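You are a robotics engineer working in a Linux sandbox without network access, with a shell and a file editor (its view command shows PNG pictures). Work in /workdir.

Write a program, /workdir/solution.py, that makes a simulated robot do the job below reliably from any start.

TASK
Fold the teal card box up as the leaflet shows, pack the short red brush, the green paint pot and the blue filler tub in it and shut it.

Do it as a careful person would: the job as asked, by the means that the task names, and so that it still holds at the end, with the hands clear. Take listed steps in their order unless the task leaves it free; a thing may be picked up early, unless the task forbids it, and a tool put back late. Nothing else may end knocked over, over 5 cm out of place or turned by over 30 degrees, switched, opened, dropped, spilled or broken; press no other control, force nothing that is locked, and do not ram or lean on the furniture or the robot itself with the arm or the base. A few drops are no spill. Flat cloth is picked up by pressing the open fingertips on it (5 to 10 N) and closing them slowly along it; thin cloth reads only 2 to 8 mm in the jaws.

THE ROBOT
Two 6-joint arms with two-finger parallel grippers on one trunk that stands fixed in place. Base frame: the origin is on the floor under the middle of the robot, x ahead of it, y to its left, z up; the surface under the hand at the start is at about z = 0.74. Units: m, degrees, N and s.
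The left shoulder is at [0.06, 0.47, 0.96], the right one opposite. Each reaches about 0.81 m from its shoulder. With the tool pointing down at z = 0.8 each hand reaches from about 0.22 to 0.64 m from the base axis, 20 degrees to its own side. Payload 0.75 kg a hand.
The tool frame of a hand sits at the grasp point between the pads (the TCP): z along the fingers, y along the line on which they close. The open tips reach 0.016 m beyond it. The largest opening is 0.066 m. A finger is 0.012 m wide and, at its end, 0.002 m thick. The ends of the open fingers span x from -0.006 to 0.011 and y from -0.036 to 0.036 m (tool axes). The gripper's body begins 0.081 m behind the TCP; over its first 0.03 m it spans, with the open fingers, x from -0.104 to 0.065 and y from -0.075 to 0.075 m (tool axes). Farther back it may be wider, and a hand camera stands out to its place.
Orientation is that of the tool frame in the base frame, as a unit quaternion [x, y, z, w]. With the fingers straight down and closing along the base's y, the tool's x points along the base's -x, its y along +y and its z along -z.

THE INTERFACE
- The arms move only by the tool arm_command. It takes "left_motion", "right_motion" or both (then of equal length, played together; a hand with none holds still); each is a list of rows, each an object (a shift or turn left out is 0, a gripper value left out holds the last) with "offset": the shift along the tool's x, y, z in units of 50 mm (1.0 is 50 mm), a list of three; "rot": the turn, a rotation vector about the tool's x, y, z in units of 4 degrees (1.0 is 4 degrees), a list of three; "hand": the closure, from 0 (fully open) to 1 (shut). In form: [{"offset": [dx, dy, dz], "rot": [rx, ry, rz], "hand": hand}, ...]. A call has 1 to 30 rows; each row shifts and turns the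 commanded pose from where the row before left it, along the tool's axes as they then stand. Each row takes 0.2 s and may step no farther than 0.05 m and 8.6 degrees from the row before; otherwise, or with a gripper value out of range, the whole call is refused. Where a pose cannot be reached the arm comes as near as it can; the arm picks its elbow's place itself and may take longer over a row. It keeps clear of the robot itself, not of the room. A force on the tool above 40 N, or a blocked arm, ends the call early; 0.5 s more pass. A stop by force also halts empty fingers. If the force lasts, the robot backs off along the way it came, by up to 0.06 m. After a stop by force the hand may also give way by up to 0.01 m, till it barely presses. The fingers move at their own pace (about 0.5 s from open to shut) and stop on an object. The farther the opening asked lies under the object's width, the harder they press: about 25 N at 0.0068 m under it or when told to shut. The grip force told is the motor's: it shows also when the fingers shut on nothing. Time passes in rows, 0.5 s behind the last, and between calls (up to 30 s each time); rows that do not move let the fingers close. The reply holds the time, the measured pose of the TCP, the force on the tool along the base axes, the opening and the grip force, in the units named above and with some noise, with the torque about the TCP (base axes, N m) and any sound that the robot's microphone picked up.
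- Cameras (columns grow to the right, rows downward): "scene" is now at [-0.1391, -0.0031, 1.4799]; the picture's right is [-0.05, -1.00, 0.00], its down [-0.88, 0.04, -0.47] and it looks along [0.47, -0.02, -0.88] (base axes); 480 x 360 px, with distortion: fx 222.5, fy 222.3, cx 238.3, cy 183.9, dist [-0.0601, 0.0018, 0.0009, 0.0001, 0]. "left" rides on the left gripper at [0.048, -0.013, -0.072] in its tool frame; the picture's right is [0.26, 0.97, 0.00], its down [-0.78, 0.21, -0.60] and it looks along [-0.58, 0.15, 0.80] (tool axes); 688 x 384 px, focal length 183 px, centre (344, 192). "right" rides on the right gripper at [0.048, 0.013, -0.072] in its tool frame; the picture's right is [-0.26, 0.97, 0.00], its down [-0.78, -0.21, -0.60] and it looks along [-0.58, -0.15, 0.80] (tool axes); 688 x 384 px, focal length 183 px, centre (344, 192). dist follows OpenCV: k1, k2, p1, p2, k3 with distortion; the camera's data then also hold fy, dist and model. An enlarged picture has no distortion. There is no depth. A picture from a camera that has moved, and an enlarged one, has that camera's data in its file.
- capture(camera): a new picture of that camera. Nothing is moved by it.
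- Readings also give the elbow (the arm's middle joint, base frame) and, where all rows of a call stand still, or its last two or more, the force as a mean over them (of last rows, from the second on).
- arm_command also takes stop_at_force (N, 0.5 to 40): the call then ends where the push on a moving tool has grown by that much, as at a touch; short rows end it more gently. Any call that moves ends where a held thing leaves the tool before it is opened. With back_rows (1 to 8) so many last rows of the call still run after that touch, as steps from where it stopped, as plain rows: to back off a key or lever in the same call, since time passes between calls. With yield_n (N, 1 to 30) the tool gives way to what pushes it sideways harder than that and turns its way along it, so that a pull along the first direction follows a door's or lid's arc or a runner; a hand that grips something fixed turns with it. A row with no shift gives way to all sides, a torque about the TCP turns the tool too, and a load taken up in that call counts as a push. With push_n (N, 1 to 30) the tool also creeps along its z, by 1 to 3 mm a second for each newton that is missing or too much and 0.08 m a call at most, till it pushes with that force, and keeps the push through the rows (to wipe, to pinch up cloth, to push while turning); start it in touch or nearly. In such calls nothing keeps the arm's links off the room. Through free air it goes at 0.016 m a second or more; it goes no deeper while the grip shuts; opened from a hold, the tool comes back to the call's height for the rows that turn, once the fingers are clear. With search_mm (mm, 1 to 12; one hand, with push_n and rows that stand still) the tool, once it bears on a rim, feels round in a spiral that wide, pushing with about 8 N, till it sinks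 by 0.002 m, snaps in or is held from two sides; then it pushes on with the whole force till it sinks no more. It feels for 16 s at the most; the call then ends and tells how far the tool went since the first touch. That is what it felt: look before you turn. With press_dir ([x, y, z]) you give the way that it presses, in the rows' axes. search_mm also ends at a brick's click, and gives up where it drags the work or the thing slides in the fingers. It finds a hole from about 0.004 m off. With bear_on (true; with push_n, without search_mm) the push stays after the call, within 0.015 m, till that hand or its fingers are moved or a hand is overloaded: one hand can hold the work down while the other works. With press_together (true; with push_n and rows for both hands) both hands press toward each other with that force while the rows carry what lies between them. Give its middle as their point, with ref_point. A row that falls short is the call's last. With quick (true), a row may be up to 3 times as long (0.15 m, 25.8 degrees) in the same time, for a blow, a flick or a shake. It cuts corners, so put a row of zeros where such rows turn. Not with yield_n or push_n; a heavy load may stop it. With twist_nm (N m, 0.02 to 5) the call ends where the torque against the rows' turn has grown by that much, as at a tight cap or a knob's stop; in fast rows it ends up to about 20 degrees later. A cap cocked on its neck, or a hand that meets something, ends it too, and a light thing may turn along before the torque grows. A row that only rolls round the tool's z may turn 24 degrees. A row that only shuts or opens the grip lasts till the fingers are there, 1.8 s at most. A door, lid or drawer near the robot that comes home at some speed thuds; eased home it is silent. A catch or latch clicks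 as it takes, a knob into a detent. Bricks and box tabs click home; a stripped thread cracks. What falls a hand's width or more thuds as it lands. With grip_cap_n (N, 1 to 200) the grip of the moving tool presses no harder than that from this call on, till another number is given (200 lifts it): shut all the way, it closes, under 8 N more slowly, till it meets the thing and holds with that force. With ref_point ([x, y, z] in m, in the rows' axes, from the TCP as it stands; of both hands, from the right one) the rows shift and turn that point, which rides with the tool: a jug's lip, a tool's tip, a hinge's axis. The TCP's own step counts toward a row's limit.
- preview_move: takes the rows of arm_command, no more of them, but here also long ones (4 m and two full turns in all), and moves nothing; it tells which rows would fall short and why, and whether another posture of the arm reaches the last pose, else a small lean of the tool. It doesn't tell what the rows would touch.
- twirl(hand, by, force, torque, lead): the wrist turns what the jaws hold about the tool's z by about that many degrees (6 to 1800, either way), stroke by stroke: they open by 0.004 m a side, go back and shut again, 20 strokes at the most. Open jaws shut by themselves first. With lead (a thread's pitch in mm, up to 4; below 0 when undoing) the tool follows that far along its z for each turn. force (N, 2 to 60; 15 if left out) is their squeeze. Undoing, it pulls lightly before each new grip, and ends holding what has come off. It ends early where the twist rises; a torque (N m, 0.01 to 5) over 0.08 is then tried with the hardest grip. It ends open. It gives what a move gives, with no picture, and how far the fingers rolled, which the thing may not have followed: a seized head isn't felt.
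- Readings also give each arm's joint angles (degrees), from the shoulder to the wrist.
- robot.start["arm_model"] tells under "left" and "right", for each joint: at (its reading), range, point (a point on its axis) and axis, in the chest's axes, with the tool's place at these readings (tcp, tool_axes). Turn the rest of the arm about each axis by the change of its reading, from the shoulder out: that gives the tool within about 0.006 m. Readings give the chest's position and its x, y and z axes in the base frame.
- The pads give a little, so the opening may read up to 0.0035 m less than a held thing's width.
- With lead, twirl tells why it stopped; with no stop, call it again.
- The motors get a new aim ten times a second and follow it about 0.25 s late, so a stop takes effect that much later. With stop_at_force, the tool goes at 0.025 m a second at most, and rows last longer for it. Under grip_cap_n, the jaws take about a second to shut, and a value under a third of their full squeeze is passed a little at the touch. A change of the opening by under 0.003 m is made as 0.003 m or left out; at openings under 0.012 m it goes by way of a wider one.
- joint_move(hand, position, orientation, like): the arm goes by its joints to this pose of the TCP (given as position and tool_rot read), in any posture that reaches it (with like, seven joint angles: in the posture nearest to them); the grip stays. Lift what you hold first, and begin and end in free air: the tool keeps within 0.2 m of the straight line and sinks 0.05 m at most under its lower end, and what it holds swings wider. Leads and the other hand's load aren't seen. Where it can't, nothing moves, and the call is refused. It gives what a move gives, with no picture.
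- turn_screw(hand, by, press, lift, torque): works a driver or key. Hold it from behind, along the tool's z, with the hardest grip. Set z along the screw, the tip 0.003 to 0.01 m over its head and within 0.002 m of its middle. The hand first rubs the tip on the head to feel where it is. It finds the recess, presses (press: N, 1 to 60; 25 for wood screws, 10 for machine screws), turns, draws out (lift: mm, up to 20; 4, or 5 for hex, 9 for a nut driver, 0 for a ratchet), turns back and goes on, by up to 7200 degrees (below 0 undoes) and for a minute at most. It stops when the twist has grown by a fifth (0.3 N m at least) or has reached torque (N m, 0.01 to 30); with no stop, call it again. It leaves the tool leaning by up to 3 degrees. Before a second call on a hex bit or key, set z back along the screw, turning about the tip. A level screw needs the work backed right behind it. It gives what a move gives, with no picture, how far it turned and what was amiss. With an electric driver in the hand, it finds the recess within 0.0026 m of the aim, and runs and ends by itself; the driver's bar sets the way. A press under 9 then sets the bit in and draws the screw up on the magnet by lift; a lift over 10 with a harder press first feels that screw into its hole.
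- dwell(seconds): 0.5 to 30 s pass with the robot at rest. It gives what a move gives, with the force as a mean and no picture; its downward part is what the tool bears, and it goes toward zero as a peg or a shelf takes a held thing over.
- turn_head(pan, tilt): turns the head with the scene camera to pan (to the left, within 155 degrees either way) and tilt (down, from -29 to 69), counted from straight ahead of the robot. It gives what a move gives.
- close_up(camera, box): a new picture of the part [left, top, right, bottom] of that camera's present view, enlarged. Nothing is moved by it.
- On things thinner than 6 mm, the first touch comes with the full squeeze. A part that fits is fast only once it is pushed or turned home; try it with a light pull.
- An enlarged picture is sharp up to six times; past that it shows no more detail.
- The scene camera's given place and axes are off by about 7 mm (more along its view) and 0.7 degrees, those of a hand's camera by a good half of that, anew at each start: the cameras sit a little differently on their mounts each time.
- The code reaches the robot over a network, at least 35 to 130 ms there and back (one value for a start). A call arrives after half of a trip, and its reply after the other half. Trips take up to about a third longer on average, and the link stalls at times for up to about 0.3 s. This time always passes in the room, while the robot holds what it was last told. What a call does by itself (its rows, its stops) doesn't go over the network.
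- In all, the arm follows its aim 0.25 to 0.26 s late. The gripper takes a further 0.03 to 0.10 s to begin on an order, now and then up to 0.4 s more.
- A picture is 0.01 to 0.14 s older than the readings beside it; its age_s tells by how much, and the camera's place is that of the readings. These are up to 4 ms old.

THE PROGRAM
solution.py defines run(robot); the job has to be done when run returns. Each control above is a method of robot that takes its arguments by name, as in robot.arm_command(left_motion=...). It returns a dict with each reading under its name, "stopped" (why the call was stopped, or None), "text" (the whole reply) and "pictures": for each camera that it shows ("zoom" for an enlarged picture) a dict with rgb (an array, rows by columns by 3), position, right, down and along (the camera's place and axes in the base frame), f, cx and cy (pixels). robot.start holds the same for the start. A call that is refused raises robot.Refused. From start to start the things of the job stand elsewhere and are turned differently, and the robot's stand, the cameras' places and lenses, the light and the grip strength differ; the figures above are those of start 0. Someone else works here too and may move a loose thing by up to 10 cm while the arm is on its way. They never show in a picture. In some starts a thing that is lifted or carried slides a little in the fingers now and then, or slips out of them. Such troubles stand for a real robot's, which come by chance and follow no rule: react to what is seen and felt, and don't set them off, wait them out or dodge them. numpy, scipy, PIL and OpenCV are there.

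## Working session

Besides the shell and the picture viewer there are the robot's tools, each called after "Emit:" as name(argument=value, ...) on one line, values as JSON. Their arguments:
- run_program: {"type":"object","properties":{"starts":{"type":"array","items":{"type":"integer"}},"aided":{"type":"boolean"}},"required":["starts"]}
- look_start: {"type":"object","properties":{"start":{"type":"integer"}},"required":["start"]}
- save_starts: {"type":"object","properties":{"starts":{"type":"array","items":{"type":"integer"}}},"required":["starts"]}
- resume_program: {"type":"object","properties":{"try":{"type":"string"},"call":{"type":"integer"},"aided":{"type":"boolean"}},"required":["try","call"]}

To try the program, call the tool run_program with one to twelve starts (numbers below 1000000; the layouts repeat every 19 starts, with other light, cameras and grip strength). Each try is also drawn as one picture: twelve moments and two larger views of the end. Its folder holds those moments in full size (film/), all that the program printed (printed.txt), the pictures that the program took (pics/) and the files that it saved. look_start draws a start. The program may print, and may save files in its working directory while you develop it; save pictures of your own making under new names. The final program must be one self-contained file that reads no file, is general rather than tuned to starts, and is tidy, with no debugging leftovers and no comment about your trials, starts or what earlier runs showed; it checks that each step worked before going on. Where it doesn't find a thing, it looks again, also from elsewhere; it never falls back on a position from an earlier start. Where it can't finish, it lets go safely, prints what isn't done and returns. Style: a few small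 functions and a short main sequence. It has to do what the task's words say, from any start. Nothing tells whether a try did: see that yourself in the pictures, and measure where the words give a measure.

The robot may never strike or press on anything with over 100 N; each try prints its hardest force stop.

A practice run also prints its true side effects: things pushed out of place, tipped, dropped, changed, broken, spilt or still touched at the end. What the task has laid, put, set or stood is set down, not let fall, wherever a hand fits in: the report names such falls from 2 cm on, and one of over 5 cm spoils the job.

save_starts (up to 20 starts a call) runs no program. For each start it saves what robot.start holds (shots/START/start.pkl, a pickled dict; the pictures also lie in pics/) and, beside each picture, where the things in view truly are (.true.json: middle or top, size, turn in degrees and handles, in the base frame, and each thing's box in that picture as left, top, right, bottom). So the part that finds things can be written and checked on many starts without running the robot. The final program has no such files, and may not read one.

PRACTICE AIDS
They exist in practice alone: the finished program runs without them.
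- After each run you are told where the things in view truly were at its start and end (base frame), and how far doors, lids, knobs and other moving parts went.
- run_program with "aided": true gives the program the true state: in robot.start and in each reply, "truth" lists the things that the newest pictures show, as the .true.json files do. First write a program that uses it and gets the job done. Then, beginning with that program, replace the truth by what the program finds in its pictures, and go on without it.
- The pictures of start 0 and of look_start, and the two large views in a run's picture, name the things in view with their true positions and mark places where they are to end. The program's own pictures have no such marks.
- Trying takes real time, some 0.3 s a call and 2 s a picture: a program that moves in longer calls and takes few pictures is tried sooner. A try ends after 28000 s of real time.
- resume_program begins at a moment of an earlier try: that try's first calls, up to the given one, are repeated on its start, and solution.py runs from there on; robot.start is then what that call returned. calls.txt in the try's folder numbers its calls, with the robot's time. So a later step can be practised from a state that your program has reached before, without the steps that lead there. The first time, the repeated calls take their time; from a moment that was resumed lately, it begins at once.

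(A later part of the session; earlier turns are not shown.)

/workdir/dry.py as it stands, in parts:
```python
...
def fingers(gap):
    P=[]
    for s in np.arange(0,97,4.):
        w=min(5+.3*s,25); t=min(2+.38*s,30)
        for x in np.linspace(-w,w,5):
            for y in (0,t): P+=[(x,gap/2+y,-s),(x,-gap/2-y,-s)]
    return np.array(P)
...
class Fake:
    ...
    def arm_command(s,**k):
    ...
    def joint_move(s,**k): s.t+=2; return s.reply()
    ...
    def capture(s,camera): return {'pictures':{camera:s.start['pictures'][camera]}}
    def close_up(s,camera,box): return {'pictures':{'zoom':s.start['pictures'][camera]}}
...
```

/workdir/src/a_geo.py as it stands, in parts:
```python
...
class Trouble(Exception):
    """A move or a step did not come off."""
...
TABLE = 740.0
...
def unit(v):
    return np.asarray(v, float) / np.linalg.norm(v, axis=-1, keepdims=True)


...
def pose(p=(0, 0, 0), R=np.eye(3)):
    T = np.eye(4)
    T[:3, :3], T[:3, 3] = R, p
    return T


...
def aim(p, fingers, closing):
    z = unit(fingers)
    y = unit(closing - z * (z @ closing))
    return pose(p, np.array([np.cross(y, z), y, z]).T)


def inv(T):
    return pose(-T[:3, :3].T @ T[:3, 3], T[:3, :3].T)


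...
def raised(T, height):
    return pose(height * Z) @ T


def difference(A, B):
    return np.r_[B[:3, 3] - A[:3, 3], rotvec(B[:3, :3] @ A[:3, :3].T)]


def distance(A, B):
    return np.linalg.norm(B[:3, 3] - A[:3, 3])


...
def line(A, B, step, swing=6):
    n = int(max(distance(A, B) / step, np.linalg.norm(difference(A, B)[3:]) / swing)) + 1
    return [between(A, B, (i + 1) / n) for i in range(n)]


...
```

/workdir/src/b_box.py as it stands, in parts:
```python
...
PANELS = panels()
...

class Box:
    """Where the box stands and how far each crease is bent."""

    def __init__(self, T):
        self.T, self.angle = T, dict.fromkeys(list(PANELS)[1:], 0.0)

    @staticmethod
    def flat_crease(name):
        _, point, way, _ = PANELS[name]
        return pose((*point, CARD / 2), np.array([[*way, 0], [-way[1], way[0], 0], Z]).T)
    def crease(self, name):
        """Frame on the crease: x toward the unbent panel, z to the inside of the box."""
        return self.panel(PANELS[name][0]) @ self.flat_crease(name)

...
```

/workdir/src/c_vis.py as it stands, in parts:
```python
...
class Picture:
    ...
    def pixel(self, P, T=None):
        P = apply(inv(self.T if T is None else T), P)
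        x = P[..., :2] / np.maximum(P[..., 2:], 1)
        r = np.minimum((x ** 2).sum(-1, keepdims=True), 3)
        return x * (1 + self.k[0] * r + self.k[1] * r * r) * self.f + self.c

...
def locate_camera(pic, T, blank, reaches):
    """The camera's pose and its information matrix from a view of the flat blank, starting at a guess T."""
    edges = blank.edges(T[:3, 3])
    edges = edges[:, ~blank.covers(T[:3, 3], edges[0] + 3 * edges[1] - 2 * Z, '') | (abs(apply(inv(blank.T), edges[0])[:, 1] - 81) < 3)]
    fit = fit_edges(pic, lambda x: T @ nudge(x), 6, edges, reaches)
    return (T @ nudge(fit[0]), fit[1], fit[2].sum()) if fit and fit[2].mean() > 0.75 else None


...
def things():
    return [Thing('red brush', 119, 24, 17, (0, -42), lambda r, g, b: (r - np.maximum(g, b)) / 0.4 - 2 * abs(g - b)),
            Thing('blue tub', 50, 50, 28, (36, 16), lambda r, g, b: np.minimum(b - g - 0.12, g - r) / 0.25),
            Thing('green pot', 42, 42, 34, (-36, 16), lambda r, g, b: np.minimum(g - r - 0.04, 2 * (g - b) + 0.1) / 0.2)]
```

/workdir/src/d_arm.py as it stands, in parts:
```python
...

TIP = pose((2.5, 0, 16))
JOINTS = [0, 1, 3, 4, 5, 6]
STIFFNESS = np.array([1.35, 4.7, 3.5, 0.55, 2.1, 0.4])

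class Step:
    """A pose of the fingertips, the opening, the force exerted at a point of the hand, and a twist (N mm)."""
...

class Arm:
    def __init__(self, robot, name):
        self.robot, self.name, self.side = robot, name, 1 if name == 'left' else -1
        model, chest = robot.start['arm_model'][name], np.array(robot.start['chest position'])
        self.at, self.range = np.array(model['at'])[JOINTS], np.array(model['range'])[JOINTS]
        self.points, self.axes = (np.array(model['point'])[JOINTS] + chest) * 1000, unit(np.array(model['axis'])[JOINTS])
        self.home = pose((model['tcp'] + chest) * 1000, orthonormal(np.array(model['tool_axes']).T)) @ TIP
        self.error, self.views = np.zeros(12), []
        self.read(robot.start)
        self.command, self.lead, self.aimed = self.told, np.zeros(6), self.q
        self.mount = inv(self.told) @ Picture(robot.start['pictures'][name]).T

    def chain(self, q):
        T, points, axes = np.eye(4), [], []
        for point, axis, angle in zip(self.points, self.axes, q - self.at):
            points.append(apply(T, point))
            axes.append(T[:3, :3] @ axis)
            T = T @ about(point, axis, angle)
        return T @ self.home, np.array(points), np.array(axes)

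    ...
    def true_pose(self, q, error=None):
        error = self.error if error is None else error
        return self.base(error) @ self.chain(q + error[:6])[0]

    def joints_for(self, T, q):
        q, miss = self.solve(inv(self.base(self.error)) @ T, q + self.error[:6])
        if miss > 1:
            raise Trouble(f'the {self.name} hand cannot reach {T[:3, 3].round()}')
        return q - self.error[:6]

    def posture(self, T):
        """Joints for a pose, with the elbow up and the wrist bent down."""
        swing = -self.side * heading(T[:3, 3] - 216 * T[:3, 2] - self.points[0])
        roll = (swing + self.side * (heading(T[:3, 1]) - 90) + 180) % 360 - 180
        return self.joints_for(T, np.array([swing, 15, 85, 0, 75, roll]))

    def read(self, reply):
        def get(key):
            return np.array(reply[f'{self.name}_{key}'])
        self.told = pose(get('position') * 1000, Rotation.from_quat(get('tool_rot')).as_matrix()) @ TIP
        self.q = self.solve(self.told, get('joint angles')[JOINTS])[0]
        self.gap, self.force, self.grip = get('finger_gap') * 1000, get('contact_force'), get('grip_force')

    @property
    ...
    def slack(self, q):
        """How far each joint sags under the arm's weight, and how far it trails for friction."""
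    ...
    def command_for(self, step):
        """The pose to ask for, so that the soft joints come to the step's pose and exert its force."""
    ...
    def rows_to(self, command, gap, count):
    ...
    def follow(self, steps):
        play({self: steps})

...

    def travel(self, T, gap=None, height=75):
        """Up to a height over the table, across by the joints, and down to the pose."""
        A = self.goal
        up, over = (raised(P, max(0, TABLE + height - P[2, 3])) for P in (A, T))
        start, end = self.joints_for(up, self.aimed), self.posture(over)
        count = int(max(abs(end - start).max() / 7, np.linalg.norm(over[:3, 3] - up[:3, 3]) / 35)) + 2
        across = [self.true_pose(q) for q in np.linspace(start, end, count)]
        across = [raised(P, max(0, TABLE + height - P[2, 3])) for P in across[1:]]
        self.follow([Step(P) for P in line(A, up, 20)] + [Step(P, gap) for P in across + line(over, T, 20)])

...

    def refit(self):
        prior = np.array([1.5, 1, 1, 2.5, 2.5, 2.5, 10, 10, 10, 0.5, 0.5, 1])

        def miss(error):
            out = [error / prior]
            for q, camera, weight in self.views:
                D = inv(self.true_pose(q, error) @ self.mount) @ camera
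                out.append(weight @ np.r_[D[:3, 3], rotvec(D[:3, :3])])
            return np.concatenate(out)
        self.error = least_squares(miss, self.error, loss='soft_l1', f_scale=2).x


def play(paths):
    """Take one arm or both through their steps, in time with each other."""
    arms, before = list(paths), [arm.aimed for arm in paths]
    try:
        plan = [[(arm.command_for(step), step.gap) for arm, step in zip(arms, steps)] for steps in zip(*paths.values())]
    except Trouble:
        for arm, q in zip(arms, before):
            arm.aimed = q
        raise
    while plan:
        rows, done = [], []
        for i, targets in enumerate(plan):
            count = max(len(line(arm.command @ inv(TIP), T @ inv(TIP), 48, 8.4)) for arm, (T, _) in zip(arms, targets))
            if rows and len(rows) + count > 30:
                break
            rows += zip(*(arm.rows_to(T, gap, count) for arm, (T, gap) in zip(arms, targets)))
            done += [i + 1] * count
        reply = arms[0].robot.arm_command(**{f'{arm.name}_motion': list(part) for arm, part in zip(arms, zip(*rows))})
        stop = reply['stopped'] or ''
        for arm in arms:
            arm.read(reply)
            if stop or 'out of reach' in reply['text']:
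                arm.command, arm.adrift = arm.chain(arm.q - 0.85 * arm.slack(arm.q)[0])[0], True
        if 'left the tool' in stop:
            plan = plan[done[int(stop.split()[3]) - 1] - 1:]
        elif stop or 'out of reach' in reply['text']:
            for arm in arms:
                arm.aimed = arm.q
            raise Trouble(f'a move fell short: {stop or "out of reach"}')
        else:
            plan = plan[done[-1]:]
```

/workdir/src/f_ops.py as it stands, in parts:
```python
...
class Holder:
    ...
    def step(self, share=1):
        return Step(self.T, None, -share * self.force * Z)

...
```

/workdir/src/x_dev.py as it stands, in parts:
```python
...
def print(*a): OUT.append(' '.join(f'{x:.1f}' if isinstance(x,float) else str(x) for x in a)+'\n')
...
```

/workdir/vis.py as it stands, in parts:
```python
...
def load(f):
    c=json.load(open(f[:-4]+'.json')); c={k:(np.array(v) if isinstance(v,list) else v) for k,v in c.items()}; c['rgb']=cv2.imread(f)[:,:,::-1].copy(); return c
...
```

```bash
cd /workdir && python3 - <<'E'
s=open('src/c_vis.py').read()
s=s.replace("lambda r, g, b: np.minimum(g - r - 0.04, 2 * (g - b) + 0.1) / 0.2)]","\n                  lambda r, g, b: np.min([g - r - 0.04, 0.52 - (g - r), 2 * (g - b) + 0.1], 0) / 0.2)]").replace("(-36, 16), \n","(-36, 16),\n")
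open('src/c_vis.py','w').write(s)

s=open('src/b_box.py').read()
s=s.replace('''class Box:
''','''def extent(name):
    """How far a panel reaches from its crease."""
    _, point, way, outline = PANELS[name]
    return ((np.array(outline) - point) @ way).max()


class Box:
''')
open('src/b_box.py','w').write(s)

s=open('src/d_arm.py').read()
s=s.replace('''TIP = pose((2.5, 0, 16))
''','''TIP = pose((2.5, 0, 16))
DOWN = aim((0, 0, 0), -Z, Y)
''')
s=s.replace('''class Arm:
    def __init__''','''class Arm:
    """An arm with a model of its soft joints and of how far their readings are off."""

    def __init__''')
s=s.replace('''        self.error, self.views = np.zeros(12), []
        self.read(robot.start)
        self.command, self.lead, self.aimed = self.told, np.zeros(6), self.q
        self.mount = inv(self.told) @ Picture(robot.start['pictures'][name]).T
''','''        self.error, self.lead, self.views, self.clicks = np.zeros(12), np.zeros(6), [], 0
        self.read(robot.start)
        self.aimed = self.q
        self.lose_command()
        self.mount, self.mount_found = inv(self.told) @ Picture(robot.start['pictures'][name]).T, False
''')
s=s.replace('''    def read(self, reply):''','''    def comfortable(self, T):
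        return np.linalg.norm(T[:3, 3] - 216 * T[:3, 2] - self.points[1]) < 585

    def read(self, reply):''')
s=s.replace('''        self.gap, self.force, self.grip = get('finger_gap') * 1000, get('contact_force'), get('grip_force')
''','''        self.gap, self.grip = get('finger_gap') * 1000, get('grip_force')
        self.clicks += str(reply.get('heard')).count('click')

    def lose_command(self):
        """Estimate the commanded pose, which a stop leaves unknown."""
        self.command, self.adrift = self.chain(self.q - 0.85 * self.slack(self.q)[0])[0], True
''')
a=s.index('    def travel(self, T, gap=None, height=75):'); b=s.index('    def refit(self):')
s=s[:a]+'''    def route(self, T, gap=None, height=75):
        """Up to a height over the table, across by the joints, and down to the pose."""
        def lifted(P):
            return raised(P, max(0, TABLE + height - P[2, 3]))
        up, over = lifted(self.goal), lifted(T)
        start, end = self.joints_for(up, self.aimed), self.posture(over)
        count = int(max(abs(end - start).max() / 7, distance(up, over) / 35)) + 2
        across = [lifted(self.true_pose(q)) for q in np.linspace(start, end, count)[1:]]
        return [Step(P) for P in line(self.goal, up, 20)] + [Step(P, gap) for P in across + line(over, T, 20)]

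    def travel(self, T, gap=None, height=75):
        self.follow(self.route(T, gap, height))

    def withdraw(self):
        """Stop pressing, open a little, and back out along the fingers."""
        T = self.goal
        self.follow([Step(T, max(self.gap, 30))] * 3 + [Step(T @ pose(-h * Z)) for h in (4, 12, 25, 45)])

    def jump(self, T):
        """Go to a pose by the joints, after which the commanded pose is known again."""
        q = self.posture(T)
        tcp = self.chain(q)[0] @ inv(TIP)
        self.read(self.robot.joint_move(hand=self.name, position=list(tcp[:3, 3] / 1000), like=list(np.insert(q, 2, 0)),
                                        orientation=list(Rotation.from_matrix(tcp[:3, :3]).as_quat())))
        self.aimed, self.command, self.adrift = q, tcp @ TIP, False

    def picture(self):
        pic = Picture(self.robot.capture(camera=self.name)['pictures'][self.name])
        pic.T = self.T @ self.mount
        return pic

    def find_mount(self):
        """Correct the hand camera's place by the corners of the fingertips, seen against the card."""
        pic = Picture(self.robot.close_up(camera=self.name, box=[244, 110, 444, 222])['pictures']['zoom'])
        dark = np.all([image < share * np.median(image[:, 280:400]) for image, share in ((pic.teal, 0.55), (pic.rgb[..., 1], 0.85))], 0)
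        labels = cv2.connectedComponents(cv2.morphologyEx(dark.astype(np.uint8), cv2.MORPH_OPEN, np.ones((3, 3))))[1]
        corners, found = np.array([[x, y * self.gap / 2, 0] for y in (-1, 1) for x in (5, -5)]), []
        for sign in -1, 1:
            column, row = pic.pixel(np.array([0, sign * (self.gap / 2 + 2), -14]), self.mount).astype(int).clip(30)
            patch = labels[row - 30:row + 30, column - 30:column + 30]
            if not patch.any():
                return
            points = np.argwhere(labels == np.bincount(patch[patch > 0]).argmax())[:, ::-1]
            for across, down in ((1, -0.7), (1, 0.28)) if sign != self.side else ((0.5, -0.8), (1, -0.15)):
                reach = points @ unit([-sign * across, down])
                found.append(points[reach > reach.max() - 0.7].mean(0))
        fit = least_squares(lambda x: (pic.pixel(corners, pose(x) @ self.mount) - found).ravel(), np.zeros(3), loss='soft_l1')
        print(self.name, 'mount', fit.x.round(1), fit.fun.round(1))  #dev
        if abs(fit.fun).max() < 7 and np.linalg.norm(fit.x) < 14:
            self.mount, self.mount_found = pose(fit.x) @ self.mount, True

    def calibrate(self, blank):
        """Learn where the hand truly is from its camera's view of the flat blank."""
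        pic = self.picture()
        fit = locate_camera(pic, pic.T, blank, (30, 20, 12, 8, 5, 3, 2, 2))
        if fit:
            spread = np.linalg.inv(fit[1]) * 6 + np.diag([0.4, 0.4, 0.4, 0.15, 0.15, 0.15]) ** 2
            self.views.append((self.q, fit[0], np.linalg.cholesky(np.linalg.inv(spread)).T))
            before = difference(self.T, fit[0] @ inv(self.mount))  #dev
            self.refit()
            print(self.name, 'view', fit[2], before.round(1), difference(self.T, fit[0] @ inv(self.mount)).round(1))  #dev
        else: print(self.name, 'view FAILED')  #dev

'''+s[b:]
a=s.index('def play(paths):')
s=s[:a]+'''def play(paths):
    """Take one arm or both through their steps, in time with each other."""
    arms, before, length = list(paths), [arm.aimed for arm in paths], max(map(len, paths.values()))
    try:
        todo = [[(arm.command_for(step), step.gap) for arm, step in zip(arms, steps)]
                for steps in zip(*(path + path[-1:] * (length - len(path)) for path in paths.values()))]
    except Trouble:
        for arm, q in zip(arms, before):
            arm.aimed = q
        raise
    while todo:
        rows, done = [], []
        for i, targets in enumerate(todo):
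            count = max(len(line(arm.command @ inv(TIP), T @ inv(TIP), 48, 8.4)) for arm, (T, _) in zip(arms, targets))
            if rows and len(rows) + count > 30:
                break
            rows += zip(*(arm.rows_to(T, gap, count) for arm, (T, gap) in zip(arms, targets)))
            done += [i + 1] * count
        reply = arms[0].robot.arm_command(**{f'{arm.name}_motion': list(part) for arm, part in zip(arms, zip(*rows))})
        stop = reply['stopped'] or 'out of reach' * ('out of reach' in reply['text'])
        for arm in arms:
            arm.read(reply)
            if stop:
                arm.lose_command()
        if stop and 'left the tool' not in stop:
            for arm in arms:
                arm.aimed = arm.q
            raise Trouble(f'a move fell short: {stop}')
        todo = todo[done[int(stop.split()[3]) - 1] - 1 if stop else done[-1]:]

'''
open('src/d_arm.py','w').write(s)
E
python3 - <<'E'
import pickle,glob,collections
c=collections.Counter()
for f in glob.glob('/workdir/runs/*/log.pkl'):
    try: st,log=pickle.load(open(f,'rb'))
    except Exception: continue
    for l in log:
        d=l[-1] if isinstance(l[-1],dict) else l[-2]
        if isinstance(d,dict) and d.get('stopped'):
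            import re
            c[re.sub(r'\d+(\.\d+)?','N',d['stopped'])[:200]]+=1
for k,v in c.items(): print(v,k)
E
```

```text
3 stopped in row N (left hand): the force on the tool passed its limit at N N (the readings are from after the stop); the commanded pose is now the measured one
5 stopped in row N (left hand): the held thing left the tool; the commanded pose is now the measured one
3 stopped in row N (right hand): the force on the tool passed its limit at N N (the readings are from after the stop); the commanded pose is now the measured one
```

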